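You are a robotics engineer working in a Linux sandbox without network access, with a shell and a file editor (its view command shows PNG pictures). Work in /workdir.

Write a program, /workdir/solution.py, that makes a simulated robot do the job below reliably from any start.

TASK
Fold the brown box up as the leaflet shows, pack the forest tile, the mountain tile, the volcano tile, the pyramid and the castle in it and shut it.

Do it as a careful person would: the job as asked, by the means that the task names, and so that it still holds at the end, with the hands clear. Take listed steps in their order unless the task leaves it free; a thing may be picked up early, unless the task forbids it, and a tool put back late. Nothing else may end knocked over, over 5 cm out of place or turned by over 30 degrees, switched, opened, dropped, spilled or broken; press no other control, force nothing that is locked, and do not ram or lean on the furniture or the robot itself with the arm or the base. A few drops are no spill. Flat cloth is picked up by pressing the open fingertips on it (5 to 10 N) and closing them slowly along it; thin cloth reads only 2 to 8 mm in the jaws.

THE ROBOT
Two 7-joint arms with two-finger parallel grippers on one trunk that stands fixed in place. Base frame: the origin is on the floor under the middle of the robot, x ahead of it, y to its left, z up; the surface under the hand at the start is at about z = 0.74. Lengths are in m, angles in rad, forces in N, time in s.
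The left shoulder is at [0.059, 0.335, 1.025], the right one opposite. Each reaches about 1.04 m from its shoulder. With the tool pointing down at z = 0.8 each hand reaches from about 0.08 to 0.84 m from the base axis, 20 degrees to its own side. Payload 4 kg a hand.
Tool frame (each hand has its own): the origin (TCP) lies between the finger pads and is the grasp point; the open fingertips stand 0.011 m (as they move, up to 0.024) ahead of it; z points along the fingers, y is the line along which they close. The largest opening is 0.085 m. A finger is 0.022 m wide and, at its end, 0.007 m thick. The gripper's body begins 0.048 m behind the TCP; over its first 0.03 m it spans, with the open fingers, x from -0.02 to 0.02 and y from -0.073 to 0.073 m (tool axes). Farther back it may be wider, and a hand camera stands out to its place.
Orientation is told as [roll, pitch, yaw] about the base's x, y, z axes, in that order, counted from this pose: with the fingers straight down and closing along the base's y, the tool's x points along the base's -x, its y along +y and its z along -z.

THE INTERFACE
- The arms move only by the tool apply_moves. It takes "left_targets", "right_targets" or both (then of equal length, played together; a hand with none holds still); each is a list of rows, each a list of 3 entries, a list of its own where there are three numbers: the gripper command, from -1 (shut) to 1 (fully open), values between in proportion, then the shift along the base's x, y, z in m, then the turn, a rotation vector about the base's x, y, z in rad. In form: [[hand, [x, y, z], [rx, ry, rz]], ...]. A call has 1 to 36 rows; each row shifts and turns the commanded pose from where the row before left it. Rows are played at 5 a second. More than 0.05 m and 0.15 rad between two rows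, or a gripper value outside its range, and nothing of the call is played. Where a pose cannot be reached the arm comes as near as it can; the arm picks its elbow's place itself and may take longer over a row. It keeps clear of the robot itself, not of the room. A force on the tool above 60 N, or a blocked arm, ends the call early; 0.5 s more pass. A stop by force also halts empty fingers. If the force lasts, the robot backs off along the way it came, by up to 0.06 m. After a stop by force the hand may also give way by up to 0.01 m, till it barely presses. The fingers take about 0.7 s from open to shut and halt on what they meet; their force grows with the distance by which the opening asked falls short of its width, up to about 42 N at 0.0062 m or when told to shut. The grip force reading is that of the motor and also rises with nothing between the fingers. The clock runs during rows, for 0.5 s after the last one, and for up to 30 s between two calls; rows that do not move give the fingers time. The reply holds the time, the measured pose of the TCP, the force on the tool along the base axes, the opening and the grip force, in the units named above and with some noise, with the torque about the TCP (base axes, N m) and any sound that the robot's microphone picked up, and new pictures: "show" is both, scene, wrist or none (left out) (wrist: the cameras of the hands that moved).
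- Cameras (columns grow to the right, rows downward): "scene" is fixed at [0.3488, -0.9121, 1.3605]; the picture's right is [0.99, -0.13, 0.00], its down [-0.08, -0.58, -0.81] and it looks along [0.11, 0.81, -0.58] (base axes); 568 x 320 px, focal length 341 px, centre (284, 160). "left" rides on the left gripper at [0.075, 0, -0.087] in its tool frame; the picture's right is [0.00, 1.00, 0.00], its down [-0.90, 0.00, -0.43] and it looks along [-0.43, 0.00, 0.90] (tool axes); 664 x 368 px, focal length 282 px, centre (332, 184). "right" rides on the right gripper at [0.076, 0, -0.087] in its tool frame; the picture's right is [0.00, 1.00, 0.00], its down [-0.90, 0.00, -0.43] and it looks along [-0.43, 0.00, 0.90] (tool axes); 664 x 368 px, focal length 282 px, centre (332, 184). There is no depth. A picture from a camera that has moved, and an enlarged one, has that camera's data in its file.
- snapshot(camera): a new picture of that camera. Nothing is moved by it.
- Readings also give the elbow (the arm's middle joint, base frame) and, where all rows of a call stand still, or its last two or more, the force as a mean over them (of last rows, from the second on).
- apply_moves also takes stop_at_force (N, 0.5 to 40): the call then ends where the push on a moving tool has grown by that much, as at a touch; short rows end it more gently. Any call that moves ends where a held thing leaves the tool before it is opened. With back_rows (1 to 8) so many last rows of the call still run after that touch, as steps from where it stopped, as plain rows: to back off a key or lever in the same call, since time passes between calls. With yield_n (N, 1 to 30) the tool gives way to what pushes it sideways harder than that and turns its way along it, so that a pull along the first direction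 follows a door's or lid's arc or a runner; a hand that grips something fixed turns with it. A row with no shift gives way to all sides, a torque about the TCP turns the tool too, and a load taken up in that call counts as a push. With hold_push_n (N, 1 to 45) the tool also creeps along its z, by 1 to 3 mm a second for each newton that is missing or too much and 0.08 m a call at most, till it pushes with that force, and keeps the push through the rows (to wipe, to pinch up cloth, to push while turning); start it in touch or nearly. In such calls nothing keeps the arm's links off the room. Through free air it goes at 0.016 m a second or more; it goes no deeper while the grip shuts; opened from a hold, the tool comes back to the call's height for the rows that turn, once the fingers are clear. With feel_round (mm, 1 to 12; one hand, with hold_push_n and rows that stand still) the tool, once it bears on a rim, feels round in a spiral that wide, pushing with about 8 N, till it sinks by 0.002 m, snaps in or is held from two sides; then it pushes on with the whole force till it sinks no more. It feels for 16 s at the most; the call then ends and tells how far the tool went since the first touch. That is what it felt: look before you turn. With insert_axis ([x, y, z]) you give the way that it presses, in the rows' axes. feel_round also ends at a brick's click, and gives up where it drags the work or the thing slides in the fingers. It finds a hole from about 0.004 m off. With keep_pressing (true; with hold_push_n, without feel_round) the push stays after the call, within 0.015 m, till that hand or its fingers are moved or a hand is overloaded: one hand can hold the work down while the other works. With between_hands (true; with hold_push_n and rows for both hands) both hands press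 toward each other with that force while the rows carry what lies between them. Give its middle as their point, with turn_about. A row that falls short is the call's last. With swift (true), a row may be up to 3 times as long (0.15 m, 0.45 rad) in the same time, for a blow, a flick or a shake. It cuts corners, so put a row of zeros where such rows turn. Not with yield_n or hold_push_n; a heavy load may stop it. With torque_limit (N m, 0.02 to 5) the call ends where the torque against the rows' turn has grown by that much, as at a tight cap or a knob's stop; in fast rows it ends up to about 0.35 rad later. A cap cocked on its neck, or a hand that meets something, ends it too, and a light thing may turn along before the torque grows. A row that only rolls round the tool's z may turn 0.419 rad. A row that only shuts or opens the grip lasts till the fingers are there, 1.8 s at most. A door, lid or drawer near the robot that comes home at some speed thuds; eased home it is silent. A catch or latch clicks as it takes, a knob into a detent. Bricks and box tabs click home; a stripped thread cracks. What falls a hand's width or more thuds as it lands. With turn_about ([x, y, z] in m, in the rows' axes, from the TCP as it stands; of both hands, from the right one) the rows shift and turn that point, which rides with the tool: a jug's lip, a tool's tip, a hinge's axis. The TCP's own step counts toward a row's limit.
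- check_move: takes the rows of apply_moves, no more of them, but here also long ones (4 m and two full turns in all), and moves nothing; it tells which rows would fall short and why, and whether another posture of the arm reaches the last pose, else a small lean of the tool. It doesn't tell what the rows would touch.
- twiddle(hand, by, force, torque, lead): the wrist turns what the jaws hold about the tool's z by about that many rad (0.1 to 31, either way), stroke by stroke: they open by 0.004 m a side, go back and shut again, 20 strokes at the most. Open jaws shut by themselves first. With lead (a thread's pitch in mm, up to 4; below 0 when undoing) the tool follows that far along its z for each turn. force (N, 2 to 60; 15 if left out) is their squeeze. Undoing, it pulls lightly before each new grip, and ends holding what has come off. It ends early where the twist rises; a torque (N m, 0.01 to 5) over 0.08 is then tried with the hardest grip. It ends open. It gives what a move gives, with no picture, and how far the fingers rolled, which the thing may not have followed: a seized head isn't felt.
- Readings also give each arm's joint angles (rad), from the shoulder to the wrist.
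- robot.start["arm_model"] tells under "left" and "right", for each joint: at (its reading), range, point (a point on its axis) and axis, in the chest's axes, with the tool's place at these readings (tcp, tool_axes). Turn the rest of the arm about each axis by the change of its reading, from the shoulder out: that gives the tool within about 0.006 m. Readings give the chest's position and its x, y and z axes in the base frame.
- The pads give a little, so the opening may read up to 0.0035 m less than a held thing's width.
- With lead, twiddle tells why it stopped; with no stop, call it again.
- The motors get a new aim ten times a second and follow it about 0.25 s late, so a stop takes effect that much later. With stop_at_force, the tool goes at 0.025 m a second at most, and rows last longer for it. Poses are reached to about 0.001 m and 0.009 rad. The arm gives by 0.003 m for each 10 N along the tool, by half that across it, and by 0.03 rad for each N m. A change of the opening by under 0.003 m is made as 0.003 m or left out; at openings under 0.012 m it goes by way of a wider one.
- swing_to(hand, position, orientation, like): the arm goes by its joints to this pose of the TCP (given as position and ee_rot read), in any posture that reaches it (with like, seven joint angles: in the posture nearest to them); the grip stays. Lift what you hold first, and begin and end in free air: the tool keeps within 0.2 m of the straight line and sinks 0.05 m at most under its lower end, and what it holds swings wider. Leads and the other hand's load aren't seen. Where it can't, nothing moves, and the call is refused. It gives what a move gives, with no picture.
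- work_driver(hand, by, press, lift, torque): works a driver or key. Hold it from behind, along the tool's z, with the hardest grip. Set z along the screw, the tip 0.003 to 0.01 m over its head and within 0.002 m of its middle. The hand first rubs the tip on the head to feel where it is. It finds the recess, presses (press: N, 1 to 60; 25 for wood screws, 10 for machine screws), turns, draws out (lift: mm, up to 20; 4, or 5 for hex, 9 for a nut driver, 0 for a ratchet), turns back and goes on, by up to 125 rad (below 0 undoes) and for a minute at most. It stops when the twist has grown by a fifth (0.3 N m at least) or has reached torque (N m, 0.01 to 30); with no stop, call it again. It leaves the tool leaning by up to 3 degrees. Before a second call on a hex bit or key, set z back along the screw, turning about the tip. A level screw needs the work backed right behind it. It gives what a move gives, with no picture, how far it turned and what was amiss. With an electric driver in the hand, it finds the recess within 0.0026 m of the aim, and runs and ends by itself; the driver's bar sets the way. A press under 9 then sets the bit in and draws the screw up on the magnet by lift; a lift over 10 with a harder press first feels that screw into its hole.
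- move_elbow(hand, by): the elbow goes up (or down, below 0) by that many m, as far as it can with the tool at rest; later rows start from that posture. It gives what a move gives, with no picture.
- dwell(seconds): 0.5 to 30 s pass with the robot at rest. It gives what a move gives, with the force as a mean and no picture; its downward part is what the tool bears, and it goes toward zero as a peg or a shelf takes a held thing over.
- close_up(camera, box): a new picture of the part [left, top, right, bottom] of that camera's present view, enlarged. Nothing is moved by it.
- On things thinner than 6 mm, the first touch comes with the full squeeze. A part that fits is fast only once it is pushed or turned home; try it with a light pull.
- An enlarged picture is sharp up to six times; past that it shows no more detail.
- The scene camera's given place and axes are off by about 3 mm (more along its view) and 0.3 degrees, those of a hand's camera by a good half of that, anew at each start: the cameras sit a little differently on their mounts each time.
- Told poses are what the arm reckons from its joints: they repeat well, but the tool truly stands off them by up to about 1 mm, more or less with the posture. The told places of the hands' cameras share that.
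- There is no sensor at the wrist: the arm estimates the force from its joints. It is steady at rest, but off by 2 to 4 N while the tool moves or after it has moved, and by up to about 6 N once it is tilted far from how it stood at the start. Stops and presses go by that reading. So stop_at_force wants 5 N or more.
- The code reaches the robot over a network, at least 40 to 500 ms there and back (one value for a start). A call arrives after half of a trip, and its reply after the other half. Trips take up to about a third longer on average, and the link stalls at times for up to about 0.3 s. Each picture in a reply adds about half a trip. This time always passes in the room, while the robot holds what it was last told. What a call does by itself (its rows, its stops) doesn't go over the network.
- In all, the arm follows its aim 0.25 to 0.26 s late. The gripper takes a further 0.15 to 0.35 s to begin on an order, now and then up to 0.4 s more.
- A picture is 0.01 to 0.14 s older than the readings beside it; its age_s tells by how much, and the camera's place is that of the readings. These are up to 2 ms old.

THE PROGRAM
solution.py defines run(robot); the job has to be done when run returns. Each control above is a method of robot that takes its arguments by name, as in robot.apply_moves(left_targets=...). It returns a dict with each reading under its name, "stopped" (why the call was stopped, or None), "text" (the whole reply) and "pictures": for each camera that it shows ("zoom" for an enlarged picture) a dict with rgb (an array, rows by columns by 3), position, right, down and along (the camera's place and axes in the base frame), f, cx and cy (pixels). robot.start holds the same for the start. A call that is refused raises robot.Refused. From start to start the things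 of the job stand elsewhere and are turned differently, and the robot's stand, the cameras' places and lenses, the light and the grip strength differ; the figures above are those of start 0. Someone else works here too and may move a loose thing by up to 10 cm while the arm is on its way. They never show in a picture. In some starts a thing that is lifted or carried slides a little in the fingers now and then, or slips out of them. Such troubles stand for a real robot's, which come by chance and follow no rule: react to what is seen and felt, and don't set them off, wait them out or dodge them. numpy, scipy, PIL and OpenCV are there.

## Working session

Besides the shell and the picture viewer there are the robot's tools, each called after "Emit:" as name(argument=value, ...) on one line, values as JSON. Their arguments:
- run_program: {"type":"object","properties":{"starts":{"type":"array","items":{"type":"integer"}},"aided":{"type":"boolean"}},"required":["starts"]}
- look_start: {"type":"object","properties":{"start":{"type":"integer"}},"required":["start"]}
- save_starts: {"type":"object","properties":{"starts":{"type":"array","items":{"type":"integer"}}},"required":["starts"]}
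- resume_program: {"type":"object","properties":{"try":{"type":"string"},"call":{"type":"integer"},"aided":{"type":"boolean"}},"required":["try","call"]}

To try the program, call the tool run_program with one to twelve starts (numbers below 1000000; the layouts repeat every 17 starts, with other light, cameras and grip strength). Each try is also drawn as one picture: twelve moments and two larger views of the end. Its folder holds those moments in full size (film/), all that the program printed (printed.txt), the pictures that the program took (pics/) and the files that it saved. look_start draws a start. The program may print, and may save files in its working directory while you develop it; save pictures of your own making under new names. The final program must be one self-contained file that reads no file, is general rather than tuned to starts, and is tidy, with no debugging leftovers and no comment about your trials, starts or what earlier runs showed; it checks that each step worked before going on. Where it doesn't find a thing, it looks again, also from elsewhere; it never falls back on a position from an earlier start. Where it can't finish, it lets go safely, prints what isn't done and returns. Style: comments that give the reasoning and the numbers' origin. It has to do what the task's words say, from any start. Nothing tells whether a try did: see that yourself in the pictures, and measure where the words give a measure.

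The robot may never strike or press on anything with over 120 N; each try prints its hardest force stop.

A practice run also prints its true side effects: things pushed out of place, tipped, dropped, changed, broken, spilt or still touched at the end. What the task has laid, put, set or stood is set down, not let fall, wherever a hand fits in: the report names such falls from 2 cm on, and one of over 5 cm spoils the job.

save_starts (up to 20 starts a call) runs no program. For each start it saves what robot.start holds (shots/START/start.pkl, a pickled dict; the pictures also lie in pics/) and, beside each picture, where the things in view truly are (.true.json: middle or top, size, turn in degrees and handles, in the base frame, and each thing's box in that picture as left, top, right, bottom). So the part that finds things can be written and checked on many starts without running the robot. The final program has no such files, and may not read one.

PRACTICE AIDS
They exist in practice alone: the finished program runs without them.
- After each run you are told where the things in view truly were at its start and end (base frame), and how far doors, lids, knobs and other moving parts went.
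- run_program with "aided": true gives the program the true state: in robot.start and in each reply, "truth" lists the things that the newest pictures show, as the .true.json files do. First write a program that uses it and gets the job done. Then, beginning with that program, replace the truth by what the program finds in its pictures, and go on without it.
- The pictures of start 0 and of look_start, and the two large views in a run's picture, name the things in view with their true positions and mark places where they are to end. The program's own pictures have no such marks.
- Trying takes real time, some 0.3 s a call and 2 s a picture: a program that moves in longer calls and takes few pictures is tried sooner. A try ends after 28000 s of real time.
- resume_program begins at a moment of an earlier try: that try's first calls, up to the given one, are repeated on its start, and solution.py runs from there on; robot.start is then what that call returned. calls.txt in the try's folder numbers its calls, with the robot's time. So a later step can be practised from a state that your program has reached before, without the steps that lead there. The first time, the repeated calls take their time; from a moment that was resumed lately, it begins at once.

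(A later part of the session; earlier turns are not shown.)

```bash
cd /workdir; cat src/e_tiles.py src/g_main.py src/dbg.py
```

```text
# ---------------------------------------------------------------------------------------------
# The tiles: hexagons, 47 mm across the flats, on a base 11 mm thick

# log(red / green) and log(blue / green) of each tile's rim at its palest, against the table's grey
TILES = {"forest tile": (-0.3, -0.35), "mountain tile": (0.02, 0), "volcano tile": (0.6, -0.07),
         "pyramid": (0.17, -0.58), "castle": (-0.13, 0.3)}
WOOD_AND_CARD = (0.24, -0.32)
FLATS, BASE, BOARD = 47, 11, 6
OPEN = 64
CLEAR_HEXAGON = 0.08
# Two, one and two, from the back: 6 mm apart, with room for the opened fingers at the sides and
# 9 mm at the front, where the lid's flap comes down.
SLOTS = [(37, -47), (-37, -47), (0, -7.5), (37, 32), (-37, 32)]


def hexagons(view, middle, span, height):
    """{name: (strength, Frame)} of the best hexagon of each tile's colour around a point.

    The picture is laid out on the plane of the tiles' tops, `height` above the table. A Frame's
    yaw is the normal of two flats.
    """
    cell = 1.5
    steps = np.arange(-span, span, cell)
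    x, y = np.meshgrid(middle[0] + steps, middle[1] + steps)
    pixels = view.project(np.dstack([x, y, np.full(x.shape, TABLE + height)]))
    colour = cv2.GaussianBlur(np.log(sample(view.rgb, pixels) + 1), (0, 0), 0.8)
    clear = cv2.erode(sample(view.clear, pixels), np.ones((5, 5)))
    down, right = np.gradient(colour, axis=(0, 1))

    def shifted(image, offset):
        move = np.float32([[1, 0, -offset[0] / cell], [0, 1, -offset[1] / cell]])
        return cv2.warpAffine(image, move, image.shape[::-1])

    # A hexagon is as strong as its weaker sides, which rules out corners and straight edges.
    sides = {}
    for a in range(0, 180, 5):
        normal, along = np.array([cos(a), sin(a)]), np.array([-sin(a), cos(a)])
        across, lengthwise = (np.linalg.norm(right * d[0] + down * d[1], axis=-1) for d in (normal, along))
        edge = (np.clip(across - lengthwise, 0, 0.2) * clear).astype(np.float32)
        edge = np.mean([shifted(edge, along * s) for s in range(-10, 11, 4)], 0)
        sides[a] = [np.log(shifted(edge, normal * k * FLATS / 2) + 0.003) for k in SIDE]
    strength = np.exp([np.mean(sides[a] + sides[a + 60] + sides[a + 120], 0) for a in range(0, 60, 5)])

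    cast = np.log(np.median(view.rgb[view.card <= np.percentile(view.card, 5)], 0))
    tint = (colour - cast)[..., [0, 2]] - (colour - cast)[..., 1:2]
    nearest = np.argmin([np.sum((tint - t) ** 2, -1) for t in (*TILES.values(), WOOD_AND_CARD)], 0)
    radius = np.hypot(*np.mgrid[-16:17, -16:17]) * cell
    ring = ((radius > 19) & (radius < 23)).astype(np.float32)
    shares = [cv2.filter2D((nearest == k) * clear, -1, ring / ring.sum()) for k in range(len(TILES))]
    found = {}
    for k, name in enumerate(TILES):
        # The volcano's cone and the castle's walls are grey too, so colour outvotes grey.
        others = np.max(shares[:k] + shares[k + 1:], 0)
        own = (shares[k] > 0.7) & (others < 0.15) if name == "mountain tile" else shares[k] > 0.3
        yaw, row, column = np.unravel_index(np.argmax(strength * own), strength.shape)
        found[name] = (strength * own)[yaw, row, column], Frame(x[row, column], y[row, column], 5 * yaw)
    return found


def inside(box, tile):
    return bool(np.all(abs(box.local([tile.x, tile.y, 0])[:2]) < [80, 65]))


def find_tile(job, name):
    """Look the table over from above, the board first. Notes every tile that is seen on the way."""
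    box = job.box
    for x, y, yaw in ((520, 230, 90), (box.x, box.y + 70, 90), (380, 300, 90), (620, 230, 90),
                      (480, 200, 180), (400, 130, 90), (620, 110, 90)):
        pose = Frame(x, y, yaw).pose([0, 0, 290], 0, (20, 0), 85)
        seen = hexagons(job.views_from({"left": pose})[0], (x, y - 50), 330, BOARD + BASE)
        job.tiles.update({n: tile for n, (strength, tile) in seen.items()
                          if strength > CLEAR_HEXAGON and n not in job.packed})
        if name in job.tiles:
            return
    raise Trouble(f"the {name} was not found")


def tile_grip(tile, surface, opening=0):
    """The left hand on two flats of a tile that lies on `surface`, 1.5 mm clear of that.

    It leans away from its camera, which gives the camera a view from above, keeps it off the
    raised lid and lengthens the reach.
    """
    return tile.pose([0, 0, surface + 4.3], 0, (14, 0), FLATS).opened(opening)


def slot_frame(box, slot):
    return Frame(*box.world([*slot, 0])[:2], box.yaw + 90)


def finger_room(job, name, q):
    """How far the fingers at q stay from the other tiles and from the walls of the box."""
    balls = hand_balls(q)
    local = job.box.local(balls[:, :3])
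    to_wall = abs(np.max(abs(local[:, :2] - [0, -1]) - [96.5, 79], 1)) - 2
    room = [np.hypot(to_wall, np.maximum(local[:, 2] - 53, 0))]
    for other, tile in job.tiles.items():
        if other != name:
            flats = np.array([[cos(a), sin(a), 0] for a in (0, 60, 120)])
            to_side = abs(tile.local(balls[:, :3]) @ flats.T).max(1) - FLATS / 2
            room.append(np.hypot(np.maximum(to_side, 0), np.maximum(local[:, 2] - BOARD - BASE, 0)))
    # The balls are 4.5 mm fatter than the fingers.
    return np.min(room - balls[:, 3]) + 4.5


def best_flats(job, name):
    """The tile, turned to the pair of flats that the hand gets at best; None if it gets at none."""
    tile, best = job.tiles[name], (0, None)
    for yaw in np.arange(20 + (tile.yaw - 110) % 60, 260, 60):
        turned = Frame(tile.x, tile.y, yaw)
        q = tile_grip(turned, CARD, OPEN)
        score = min(finger_room(job, name, q), 6) * np.clip(reach_margin("left", q.wrist) / 15, 0, 1)
        best = max(best, (score * (1 - abs(yaw - 90) / 1000), turned), key=lambda pair: pair[0])
    return best[1]


def see_tile(job, name, tile):
    """Look for a tile from straight above the grip on `tile`. Returns its Frame, or None."""
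    surface = CARD if inside(job.box, tile) else BOARD
    q = tile_grip(tile, surface, OPEN)
    view = job.views_from({"left": q.moved(-90 * q.R[:, 2])})[0]
    strength, seen = hexagons(view, (tile.x, tile.y), 160, surface + BASE)[name]
    return seen if strength > CLEAR_HEXAGON else None


def pick_tile(job, name):
    """Take a tile where it was last seen. Returns False if it wasn't there or wasn't caught."""
    rig = job.rig
    for _ in range(4):
        tile = best_flats(job, name)
        seen = tile and see_tile(job, name, tile)
        if not seen:
            return False
        job.tiles[name] = seen
        if np.hypot(seen.x - tile.x, seen.y - tile.y) < 20:
            break
    tile = Frame(seen.x, seen.y, tile.yaw + wrap(seen.yaw - 90 - tile.yaw, 60))
    # Down until the fingertips feel what the tile lies on; they get 3.5 mm longer as they shut.
    rig.travel({"left": tile_grip(tile, 60, OPEN)})
    rig.move({"left": tile_grip(tile, -14, OPEN)}, step=6, rest=0, stop_at_force=6)
    surface = rig.pose("left").p[2] - tile_grip(tile, -5).p[2]
    if surface < BOARD + 5:
        rig.travel({"left": tile_grip(tile, surface, OPEN)}, step=6)
        rig.move({"left": tile_grip(tile, surface)}, rest=4)
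        if abs(rig.width("left") - FLATS) < 4:
            return True
        rig.move({"left": tile_grip(tile, surface, OPEN)}, rest=3)
    return False


def carry(job, way, **options):
    """Take the tile along a way. Returns whether it is still in the hand."""
    stopped = job.rig.move({"left": way}, carrying=True, **options)
    return "left the tool" not in (stopped or "") and job.rig.width("left") > FLATS - 10


def place_tile(job, name, slot):
    """Bring the held tile over the front wall and set it down by touch. Returns whether it held."""
    rig, wall = job.rig, 62
    # Low over the other tiles, so that a tile that slips has not far to fall.
    height = wall if job.box.local(rig.aim["left"].tip)[1] < 125 else 34
    gate = tile_grip(slot_frame(job.box, (slot[0], 135)), height)
    if not carry(job, rig.over("left", gate, height + 4.3), step=25):
        return False
    for _ in range(3):
        job.look(beside(job.box), {"back wall": 3, "lid": 3})
        place = slot_frame(job.box, slot)
        if not (carry(job, rig.over("left", tile_grip(place, wall), wall + 4.3), step=25)
                and carry(job, tile_grip(place, -10), step=5, rest=0, stop_at_force=5)):
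            return False
        down = rig.pose("left").p[2] - tile_grip(place, 0).p[2]
        # Any higher than on another tile, it has come down on a wall: the box was moved.
        if down < 30:
            rig.move({"left": tile_grip(place, down + 1, FLATS + 6)}, rest=4)
            job.tiles[name] = place
            return True
        if not carry(job, rig.over("left", gate.at_height(wall + 4.3), wall + 4.3), step=25):
            return False
    raise Trouble(f"the {name} could not be set down in the box")


def pack_tile(job, name):
    """Bring a tile into the next free slot; one that slips is looked for and taken again."""
    rig = job.rig
    free = [slot for slot in SLOTS if slot not in job.packed.values()]
    for _ in range(8):
        if name not in job.tiles:
            find_tile(job, name)
        tile = job.tiles[name]
        if inside(job.box, tile):
            misses = np.linalg.norm(job.box.local([tile.x, tile.y, 0])[:2] - free, axis=1)
            if misses.min() < 6 or not best_flats(job, name):
                job.packed[name] = free[np.argmin(misses)]
                return
        placed = pick_tile(job, name) and place_tile(job, name, free[0])
        job.lift("left", 90)
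        if placed:
            job.tiles[name] = see_tile(job, name, job.tiles[name]) or job.tiles[name]
        else:
            del job.tiles[name]
        rig.travel({"left": rig.over("left", tile_grip(slot_frame(job.box, (0, 150)), 100, OPEN), 100)})
    raise Trouble(f"the {name} could not be packed")


def pack_tiles(job):
    for name in TILES:
        if name not in job.packed:
            pack_tile(job, name)
# ---------------------------------------------------------------------------------------------
# The job

STEPS = [("finding the blank", find_blank), ("moving it to a free place", make_room),
         ("folding the sides", fold_sides), ("folding the ears", fold_ears),
         ("rolling the front wall over", fold_front), ("moving the box nearer", slide_box),
         ("creasing the wings and the flap", crease_lid), ("raising the back wall", raise_lid),
         ("packing the tiles", pack_tiles), ("shutting the lid", shut_lid)]


def let_go(job):
    """Set down a tile that is in the hand, let go of any card and take both hands up and apart."""
    rig = job.rig
    rig.dwell(0.5)
    for hand in HANDS:
        rig.adopt(hand)
        if rig.aim[hand].opening == 0 and rig.width(hand) > FLATS - 10:
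            rig.move({hand: rig.aim[hand].at_height(-5)}, step=5, carrying=True, stop_at_force=5)
        if rig.aim[hand].opening == 0 and rig.width(hand) > 0.8:
            rig.move({hand: rig.aim[hand].opened(min(rig.width(hand) + 20, 85))}, rest=4)
    for hand in sorted(HANDS, key=lambda hand: -rig.aim[hand].tip[2]):
        # A hand that is laid over may be under a panel, so it first draws back along itself.
        q = rig.aim[hand]
        if np.linalg.norm(q.lean) > 40:
            rig.move({hand: q.moved(-70 * q.R[:, 2])}, step=15, rest=0)
        job.lift(hand, 215)
    if job.box:
        job.stand({hand: q.at_height(215) for hand, q in over_blank(job.box).items()})


def attempt(job, step):
    """Do a step; each takes up the work where it stands, so it can be begun again after a mishap.

    Returns what went wrong in the end, or None.
    """
    mishaps = (Trouble, job.rig.robot.Refused)
    for _ in range(3):
        try:
            return step(job)
        except mishaps as error:
            reason = str(error)
        try:
            let_go(job)
            job.check()
        except mishaps as error:
            return f"{reason}; after that, {error}"
    return reason


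def run(robot):
    job = Job(robot)
    for k, (_, step) in enumerate(STEPS):
        reason = attempt(job, step)
        if reason:
            print(f"Stopped: {reason}. Not done: {', '.join(name for name, _ in STEPS[k:])}.")
            return
    print("The box is folded, the five tiles are in it and the lid is shut.")
# ---- development only
import pickle, traceback, os
np.set_printoptions(precision=1, suppress=True, linewidth=200)
SHORT = {h: "".join(w[0] for w in h.split()) if " " in h else h for h in HINGES}
SHORT.update({"far wing": "fW", "near wing": "nW"})
def true_name(h):
    h = h.replace("far ", "left ").replace("near ", "right ").replace(" wing", " lid wing")
    return "brown box " + ("lid flap" if h == "flap" else h)
LOG = open("log.txt", "w")
def log(*a):
    print(*a, file=LOG); LOG.flush()
def say(*a):
    print(*a); log(*a)
class Spy:
    def __init__(self, robot, n=0):
        self.r, self.n, self.start, self.Refused = robot, n, robot.start, robot.Refused
        self.T, self.now, self.t = {}, {}, 0
        self.take(robot.start)
    def take(self, r):
        self.t = r.get("t", self.t)
        for t in r.get("truth") or []:
            self.T[t["name"]] = t
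            if "now" in t: self.now[t["name"]] = (t["now"], self.n)
    def __getattr__(self, name):
        def call(**kw):
            try: r = getattr(self.r, name)(**kw)
            except self.Refused as e:
                LAST.append("refused " + str(e)[:200] + " @" + "/".join(f.name for f in traceback.extract_stack()[-7:-1])); raise
            self.n += 1; self.take(r)
            J = [np.degrees(r.get(h + "_joint angles", [0, 0, 0, 0, 0, 1, 0])) for h in HANDS]
            if name in ("swing_to", "move_elbow"): log("   #%d %s" % (self.n, name), kw["hand"], np.degrees(r[kw["hand"] + "_joint angles"]), r["stopped"] or "")
            for h, j in zip(HANDS, J):
                if j[5] < 5 or abs(j[4]) > 135 or abs(j[6]) > 165 or j[5] > 112: log("     #%d WRIST %s" % (self.n, h[0]), j[4:])
            if name == "apply_moves":
                ex = [l for l in r["text"].split("\n") if l.strip() and not l.startswith(("t:", "left_", "right_", "chest", "truth", "left joints", "right joints", "stops so"))]
                if ex: log("   #%d" % self.n, " / ".join(ex)[:230])
            return r
        return call
_view, _look, _move = Job.view, Job.look, Rig.move
REC = []
def view(self, hand):
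    v = _view(self, hand); v.n = self.rig.robot.n
    REC.append(dict(n=v.n, hand=hand, reply={k: x for k, x in self.rig.reply.items() if k not in ("pictures", "truth")}, mount=v.mount.copy(),
                    box=self.box and (self.box.x, self.box.y, self.box.yaw, dict(self.box.angles)), T=dict(self.rig.robot.T),
                    picture=dict(rgb=(v.rgb - 4).astype("u1"), position=v.place / 1000, right=v.axes[0], down=v.axes[1], along=v.axes[2], f=v.f, cx=v.centre[0] + .5, cy=v.centre[1] + .5)))
    return v
def angles(job, n0=0):
    s = job.rig.robot; o = []
    for h in HINGES:
        t = s.now.get(true_name(h)); e = job.box.angles[h]
        if abs(e) > 2.5 or (t and abs(t[0]) > 2.5): o.append("%s %.0f/%s" % (SHORT[h], e, "%.0f" % t[0] if t and t[1] > n0 else "?"))
    return " ".join(o)
def look(self, *a, **k):
    s = self.rig.robot; n0 = s.n
    try: moved = _look(self, *a, **k)
    finally:
        b = s.T.get("brown box"); B = self.box
        e = np.array([B.x - b["centre"][0] * 1000, B.y - b["centre"][1] * 1000, wrap(B.yaw - b["yaw"] + 180)]) if b else ""
        log("  look #%d" % s.n, np.array([B.x, B.y, B.yaw]), "err", e, angles(self, n0))
    return moved
_fit = fit_box
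FOUND = []
def fit_box(*a, **k):
    r = _fit(*a, **k); log("      fit %.2f" % r[1]) if r[1] < .8 else 0
    return r
_hex = hexagons
def hexagons(view, *a, **k):
    r = _hex(view, *a, **k); o = "  hex #%d %s " % (view.n, view.hand[0])
    for n, (st, f, *_) in r.items():
        t = SPY[0].T.get(n)
        if st > .03: o += "| %s %.2f " % (n[:3], st) + ("%.0f,%.0f %.0f z%.0f " % (f.x - t["centre"][0] * 1000, f.y - t["centre"][1] * 1000, wrap(f.yaw - t["yaw"] - 30, 60), t["centre"][2] * 1000 - 740) if t else "%.0f,%.0f " % (f.x, f.y))
    log(o); return r
SPY = []
def tight(q, elbow=None):
    b = hand_balls(q); b[:, 3] -= 4
    e = [(0, 0, z, 38 if z > -150 else 46) for z in range(-85, -320, -25)] + [(x, y, -100, 18) for x in (50, 75) for y in (-28, 0, 28)]
    e = np.array(e, float); e[:, :3] = q.p + e[:, :3] @ q.R.T
    f = np.zeros((0, 4)) if elbow is None else np.c_[np.linspace(q.wrist, np.array(elbow) * 1000, 10), np.full(10, 47)]
    return np.vstack([b, e, f])
def gap(a, b): return (np.linalg.norm(a[:, None, :3] - b[:, :3], axis=-1) - a[:, None, 3] - b[:, 3]).min()
def move(self, ways, *a, **k):
    plan = {h: self._rows(h, ways[h], 15) if h in ways else [self.pose(h)] for h in HANDS}
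    gaps = [gap(*[tight(plan[h][min(i, len(plan[h]) - 1)]) for h in HANDS]) for i in range(max(map(len, plan.values())))]
    r = _move(self, ways, *a, **k)
    g2 = gap(*[tight(self.pose(h), self.reply[h + "_elbow"]) for h in HANDS])
    if min(min(gaps), g2) < 12: log("     #%d GAP %.0f (row %d/%d) end %.0f" % (self.robot.n, min(gaps), np.argmin(gaps), len(gaps), g2))
    for h in ways:
        f = self.force(h); e = self.pose(h).p - self.aim[h].p
        if np.abs(f).max() > 7 or np.abs(e).max() > 2.5: log("     #%d %s F%s e%s w%.1f" % (self.robot.n, h[0], f, e, self.width(h)))
    return r
Job.view, Job.look, Rig.move = view, look, move
_la = bear_on_lid
def bear_on_lid(job, r, f):
    a = _la(job, r, f); log("  felt lid %.1f at r=%d" % (a, r)); return a
_let = let_go
def let_go(job):
    log(traceback.format_exc()) if 0 else 0; say("  MISHAP #%d" % job.rig.robot.n, LAST[-1] if LAST else "?"); _let(job)
LAST = []
_ti = Trouble.__init__
def ti(self, *a):
    _ti(self, *a); LAST.append("%s @%s" % (a[0][:150], "/".join(f.name for f in traceback.extract_stack()[-6:-1])))
Trouble.__init__ = ti
def dump(job):
    b = job.box; r = job.room
    return dict(n=job.rig.robot.n, model=job.rig.model, mounts={h: m.copy() for h, m in job.mounts.items()}, box=b and (b.x, b.y, b.yaw, dict(b.angles)), room=r and r.__dict__,
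                aim={h: (q.p, q.yaw, q.lean, q.opening) for h, q in job.rig.aim.items()}, packed=dict(job.packed), holds={h: f.__name__ for h, f in job.holds.items()}, tiles={n: (t.x, t.y, t.yaw) for n, t in job.tiles.items()})
def run(robot):
    steps = [globals()[n] for n in DEV_STEPS]
    if DEV_STATE:
        st = pickle.loads(DEV_STATE); robot.start["arm_model"] = st["model"]
        job = Job(Spy(robot, st["n"])); job.mounts = st["mounts"]; job.box = Box(*st["box"]); job.packed = st["packed"]; job.holds = {h: globals()[f] for h, f in st.get("holds", {}).items()}; job.tiles = {n: Frame(*t) for n, t in st.get("tiles", {}).items()}
        job.room = Room.__new__(Room); job.room.__dict__.update(st["room"]); job.rig.aim = {h: Pose(*a) for h, a in st["aim"].items()}
    else:
        job = Job(Spy(robot))
    s = job.rig.robot; states = {}; SPY.append(s)
    try:
        for step in steps:
            states[step.__name__] = dump(job); log("== %s #%d t=%.0f" % (step.__name__, s.n, s.t))
            why = attempt(job, step)
            if why: raise Trouble(why)
        states["end"] = dump(job); log("== end #%d t=%.0f" % (s.n, s.t)); say("done t=%.0f" % s.t, " ".join("%s %.0f" % (SHORT[h], s.now[true_name(h)][0]) for h in HINGES if true_name(h) in s.now))
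    except Exception as e:
        log(traceback.format_exc()); say("FAILED in", step.__name__, "#%d" % s.n, repr(e)[:200])
    pickle.dump(states, open("states.pkl", "wb")); pickle.dump(REC, open("views.pkl", "wb"))
```

```bash
cd /workdir; cat src/f_lid.py
```

```text
# ---------------------------------------------------------------------------------------------
# The lid

def heading(a):
    """The way out along a panel of the lid's chain that has turned up by a from flat."""
    return np.array([0, -cos(a), sin(a)])


def lid_point(back, lid, r, inward=-CARD / 2):
    """The point r along the lid from its hinge, at these angles of the back wall and the lid."""
    return (np.array([0, -81.5, CARD / 2]) + 48.5 * heading(back) + r * heading(back + lid)
            + inward * heading(back + lid + 90))


def wing_flap(box, k):
    return Flap(box, "right", (k * 92, -196), (k, 0), 40, -270, 60)


def lid_flap(box):
    return Flap(box, "right", (0, -283), (0, -1), 41, -180, 46)


def lid_spot(box):
    return box.pose([0, -163, CARD], 180, (0, 38), 0, (0, 4))


def middle_spot(box):
    """The left hand on the floor, with its camera over the front wall, out of the lid's swing."""
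    return box.pose([0, 22, CARD], 270, (6, 30), 0, (7, 11))


def over_lid(box, u=0):
    return {"right": box.pose([u, -270, 150], -270)}


def before_flap(box):
    """From behind, the raised flap would be seen against the lid, brown on brown."""
    return {"right": box.pose([0, -235, 140], -90, opening=85)}


def beside(box):
    """The right camera sees past the raised lid into the box, and leaves the left hand room."""
    return {"right": box.pose([-150, -140, 225], -90, (0, -33))}


def across(box):
    """Each camera hangs over one side wall, where a wing that is out shows against the table."""
    return {"right": box.pose([60, -90, 215], -180, (-15, -10)), "left": box.pose([-60, 70, 215], 0, (15, 10))}


def flap_grip(box, back, opening=0):
    """The right hand astride the flap; as the wall rises it pulls a little, to keep the lid straight."""
    lid = min(back / 2, 8)
    a = back + lid + min(box.angles["flap"], 100) - 3
    return box.pose(lid_point(back, lid, 153 + lid / 2, 0) + 14 * heading(a), -180, (0, a - 90), opening)


def behind_lid(box, back, r, lid=8):
    """The shut right hand on the outside of the lid, laid back so that only its tip touches."""
    return box.pose(lid_point(back, lid, r), -180, (0, -50), 0, (0, 7))


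def fork(box, back, lid, wing):
    """The open right hand astride the far corner: one finger on the lid, the other on the wing.

    The hand is set askew so that the second fingertip stands well out on the wing. It stands up
    as the lid comes over, but less than the lid, to stay clear of the table.
    """
    opening, askew = 80, 21
    lean = (11, np.interp(back + lid, [55, 90, 135, 180], [-55, -35, 0, 20]))
    span = opening * Pose([0, 0, 0], askew - 90, lean).R[:, 1]
    depth = span @ heading(back + lid + 90) - CARD / 2
    u = 92 + (CARD / 2 + depth * cos(wing)) / sin(wing) - span[0]
    return box.pose(lid_point(back, lid, 92) + [u, 0, 0], askew - 270, lean, opening,
                    about_z(askew)[:2, :2] @ [-opening / 2, 11])


def prod(box, back, lid, wing):
    """The shut left hand on the near wing, 27 mm from its hinge."""
    u = 92 + CARD / 2 / sin(wing) + 27 * cos(wing)
    return box.pose(lid_point(back, lid, 108, 27 * sin(wing)) - [u, 0, 0], 0, (-18, 22), 0, (11, 7))


def on_lid(box, lid, r):
    return box.pose(lid_point(90, lid, r) + [10, 0, 0], -270, (0, -20), 0, (0, -11))


def on_flap(box, lid, flap):
    """The shut left hand, laid forward, on the outside of the flap, 20 mm from its hinge."""
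    p = lid_point(90, lid, 153, 0) + 20 * heading(90 + lid + flap) - CARD / 2 * heading(180 + lid + flap)
    return box.pose(p - [20, 0, 0], 180, (0, 50), 0, (0, -7))


def packing_poses(box):
    """The poses of the second half of the job that are nearest to and farthest from the shoulders."""
    return [("left", lid_spot(box)), ("left", wall_grip(box)), ("left", on_flap(box, 74, 70)),
            ("left", prod(box, 58, 27, 100)), ("left", tile_grip(slot_frame(box, SLOTS[0]), CARD)),
            ("right", wing_flap(box, -1).pad(50, 0)), ("right", wing_flap(box, 1).pad(50, 0)),
            ("right", lid_flap(box).behind(172)), ("right", behind_lid(box, 2, 190, 4)),
            ("right", fork(box, 25, 15, 45)), ("right", fork(box, 90, 63, 100))]


def slide_box(job):
    """With its front rolled up the box is shorter: bring it to where the left hand gets at its back."""
    area = [(-150, -280), (-100, -345), (100, -345), (165, -280), (165, 125), (-150, 125)]
    drag(job, area, packing_poses, lambda box: box.pose([0, 12, CARD], 90, (0, 26), 0, (0, 10)))


def crease_lid(job):
    """Crease the wings and the flap while the lid lies flat and can be held down."""
    job.hold("left", lid_spot, 32, over_lid)
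    for k, side in SIDE.items():
        # From over the lid's middle, a wing's edge would show at one place at 0 and 50 degrees.
        crease(job, f"{side} wing", lambda box: wing_flap(box, k), lambda box: over_lid(box, 75 * k),
               (45, 55), 98, 2, push=14)
    crease(job, "flap", lid_flap, before_flap, (94, 99), 170, 1, stiffness=7)
    job.stand(over_lid(job.box))
    job.lift("left")


def lift_by_flap(job):
    """Break the back wall's crease, with the flap as a handle.

    The lid's own crease has to stay whole until then: once broken, it would take all the bend.
    """
    rig, box = job.rig, job.box
    rig.travel({"right": rig.over("right", flap_grip(box, 0, 40).at_height(60), 100)})
    if not rig.move({"right": flap_grip(box, 0, 40)}, step=20, rest=0, stop_at_force=10):
        rig.move({"right": flap_grip(box, 0)}, rest=3)
        if 0.8 < rig.width("right") < 6:
            rig.move({"right": [flap_grip(box, back) for back in range(2, 45, 3)]}, step=12)
            rig.dwell(3)
            rig.move({"right": [flap_grip(box, back) for back in (32, 22, 13)]}, step=12, rest=0)
        rig.move({"right": rig.aim["right"].opened(40)}, rest=3)
    q = rig.aim["right"]
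    rig.travel({"right": q.moved(-60 * q.R[:, 2])})


def push_back_wall(job):
    """With a fingertip under the lid's end, bring the wall up to square and go on to crease the lid.

    Later, with no hand left to hold it, the box would slide away before that crease gave.
    """
    rig, box = job.rig, job.box
    start = max(box.angles["back wall"] + box.angles["lid"] - 16, 2)
    rig.travel({"right": rig.over("right", behind_lid(box, start, 190, 4), 225)})
    stroke = ([behind_lid(box, back, 130, 4) for back in np.linspace(start, 75, 8)]
              + [behind_lid(box, 90, 125, lid) for lid in (12, 24, 36)])
    if not rig.move({"right": stroke}, step=12, stop_at_force=15):
        rig.dwell(10)
    away = rig.aim["right"].moved(box.R @ [0, -240, 40])
    rig.travel({"right": away}, step=25)


def raise_lid(job):
    """The back wall springs back to half, which is just what lets the tiles pass the lid."""
    choices = [{"back wall": back, "lid": lid} for back in range(0, 61, 10) for lid in (0, 15, 30)]
    for _ in range(7):
        if job.box.angles["back wall"] > 32:
            job.lift("left")
            return
        job.hold("left", middle_spot, 28, over_lid)
        job.expect(beside, {"back wall": 10, "lid": 6}, choices)
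        if job.box.angles["back wall"] + job.box.angles["lid"] < 9:
            lift_by_flap(job)
        else:
            push_back_wall(job)
        job.check()
    raise Trouble("the back wall does not stay up")


def enter_wings(job):
    """Squeeze both wings past square and bring the lid over until they are between the side walls.

    The two hands push against each other, which also keeps the light box from sliding away.
    """
    rig, box = job.rig, job.box

    def both(states):
        return {"right": [fork(box, *s) for s in states], "left": [prod(box, *s) for s in states]}

    start = fork(box, box.angles["back wall"] - 20, box.angles["lid"] - 5, 45)
    rig.travel({"right": rig.over("right", start.moved(box.R @ [0, -20, 60]), 225) + [start],
                "left": rig.over("left", box.pose([-170, 0, 170], 0, (-18, 22)), 170)})
    rig.move({"right": [fork(box, 45, 22, 45), fork(box, 58, 27, 45)]}, step=12)
    near = prod(box, 58, 27, 45)
    rig.travel({"left": [near.moved(box.R @ [-15, 0, 30]), near]}, step=20)
    rig.move(both([(58, 27, wing) for wing in (60, 75, 90, 100)]), step=20)
    rig.move(both([(back, lid, 100) for back, lid in (
        (64, 30), (70, 33), (76, 36), (82, 40), (86, 43), (89, 47), (90, 50), (90, 54), (90, 58),
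        (90, 63))]), step=30)
    rig.move(both([(90, 63, 50)]), step=8)
    q = rig.aim["right"]
    rig.travel({"left": box.pose([-170, 90, 170], 0, (-18, 22)),
                "right": [q.moved(30 * UP), Pose(q.p + 110 * UP, q.yaw, opening=q.opening)]})
    job.lift("left")


def bear_on_lid(job, r, force):
    """Press the lid down from where the right hand is. Returns its angle, from the hand's height."""
    rig, angles = job.rig, np.arange(40, 100)
    rig.move({"right": rig.aim["right"]}, rest=25, hold_push_n=force)
    felt = np.interp(-rig.pose("right").p[2], [-on_lid(job.box, a, r).p[2] for a in angles], angles)
    rig.move({"right": rig.aim["right"].moved(30 * UP)}, step=10)
    rig.adopt("right")
    return felt


def tuck_flap(job):
    """Push the flap in as the lid comes down, or at 74 degrees it would land on the front wall.

    The lid is pressed near its hinge: that takes more force, which keeps the box from sliding.
    Returns whether the lid got past that angle.
    """
    rig, box, r = job.rig, job.box, 45
    ready = on_flap(box, 68, 60).moved(box.R @ [0, 30, 60])
    rig.travel({"right": rig.over("right", on_lid(box, 25, r), 170),
                "left": rig.over("left", ready, 170) + [on_flap(box, 68, 60)]})
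    rig.move({"right": [on_lid(box, 50, r), on_lid(box, 69, r)]}, step=4)
    rig.move({"right": on_lid(box, 73, r), "left": on_flap(box, 69, 122)}, step=4)
    rig.move({"right": on_lid(box, 79, r), "left": on_flap(box, 77, 120)}, step=3)
    rig.bend("right", on_lid(box, 79, r), limit=14)
    rig.travel({"left": [on_flap(box, 77, 120).moved(box.R @ [0, 50, 30]), ready.at_height(150)]}, step=20)
    felt = bear_on_lid(job, r, 14)
    for hand in HANDS:
        job.lift(hand, 130)
    return felt > 79


def press_lid(job):
    """Push the lid home at its front. Returns how far it went."""
    job.rig.travel({"right": job.rig.over("right", on_lid(job.box, 72, 115), 130)})
    felt = bear_on_lid(job, 115, 12)
    job.lift("right", 150)
    return felt


def hangs_out(job, name):
    """Whether the last pictures show this panel of the lid outside the walls."""
    views, found = job.seen
    other, found_other = fit_box(views, job.box.folded({name: 55}), {"back wall": 3, "lid": 8, name: 10})
    # The board is as brown as the card, so only a clearly better outline counts.
    return other.angles[name] < 62 and found_other > found + 0.1


def shut_lid(job):
    """With its flap inside, the lid goes to 92 degrees, or to 88 if the flap meets a tile."""
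    wings = [f"{side} wing" for side in SIDE.values()]
    choices = [{"back wall": back, "lid": lid, **dict.fromkeys(wings, wing)} for back, lid, wing in (
        (45, 15, 52), (89, 55, 87), (89, 65, 87), (89, 75, 87), (89, 91, 87))]
    for _ in range(6):
        felt, is_open = 0, job.box.angles["back wall"] < 75
        if is_open:
            job.look(beside(job.box), {"back wall": 4, "lid": 4})
        job.expect(across, {"back wall": 3, "lid": 8}, choices)
        if is_open:
            enter_wings(job)
        elif job.box.angles["lid"] > 80 or tuck_flap(job):
            felt = press_lid(job)
        job.check()
        for name in wings + ["flap"] * bool(78 < felt < 90):
            if job.box.angles["back wall"] >= 75 and hangs_out(job, name):
                raise Trouble(f"the {name} did not go in")
        if felt > 86 and job.box.angles["lid"] > 80:
            return
    raise Trouble("the lid does not stay shut")
```

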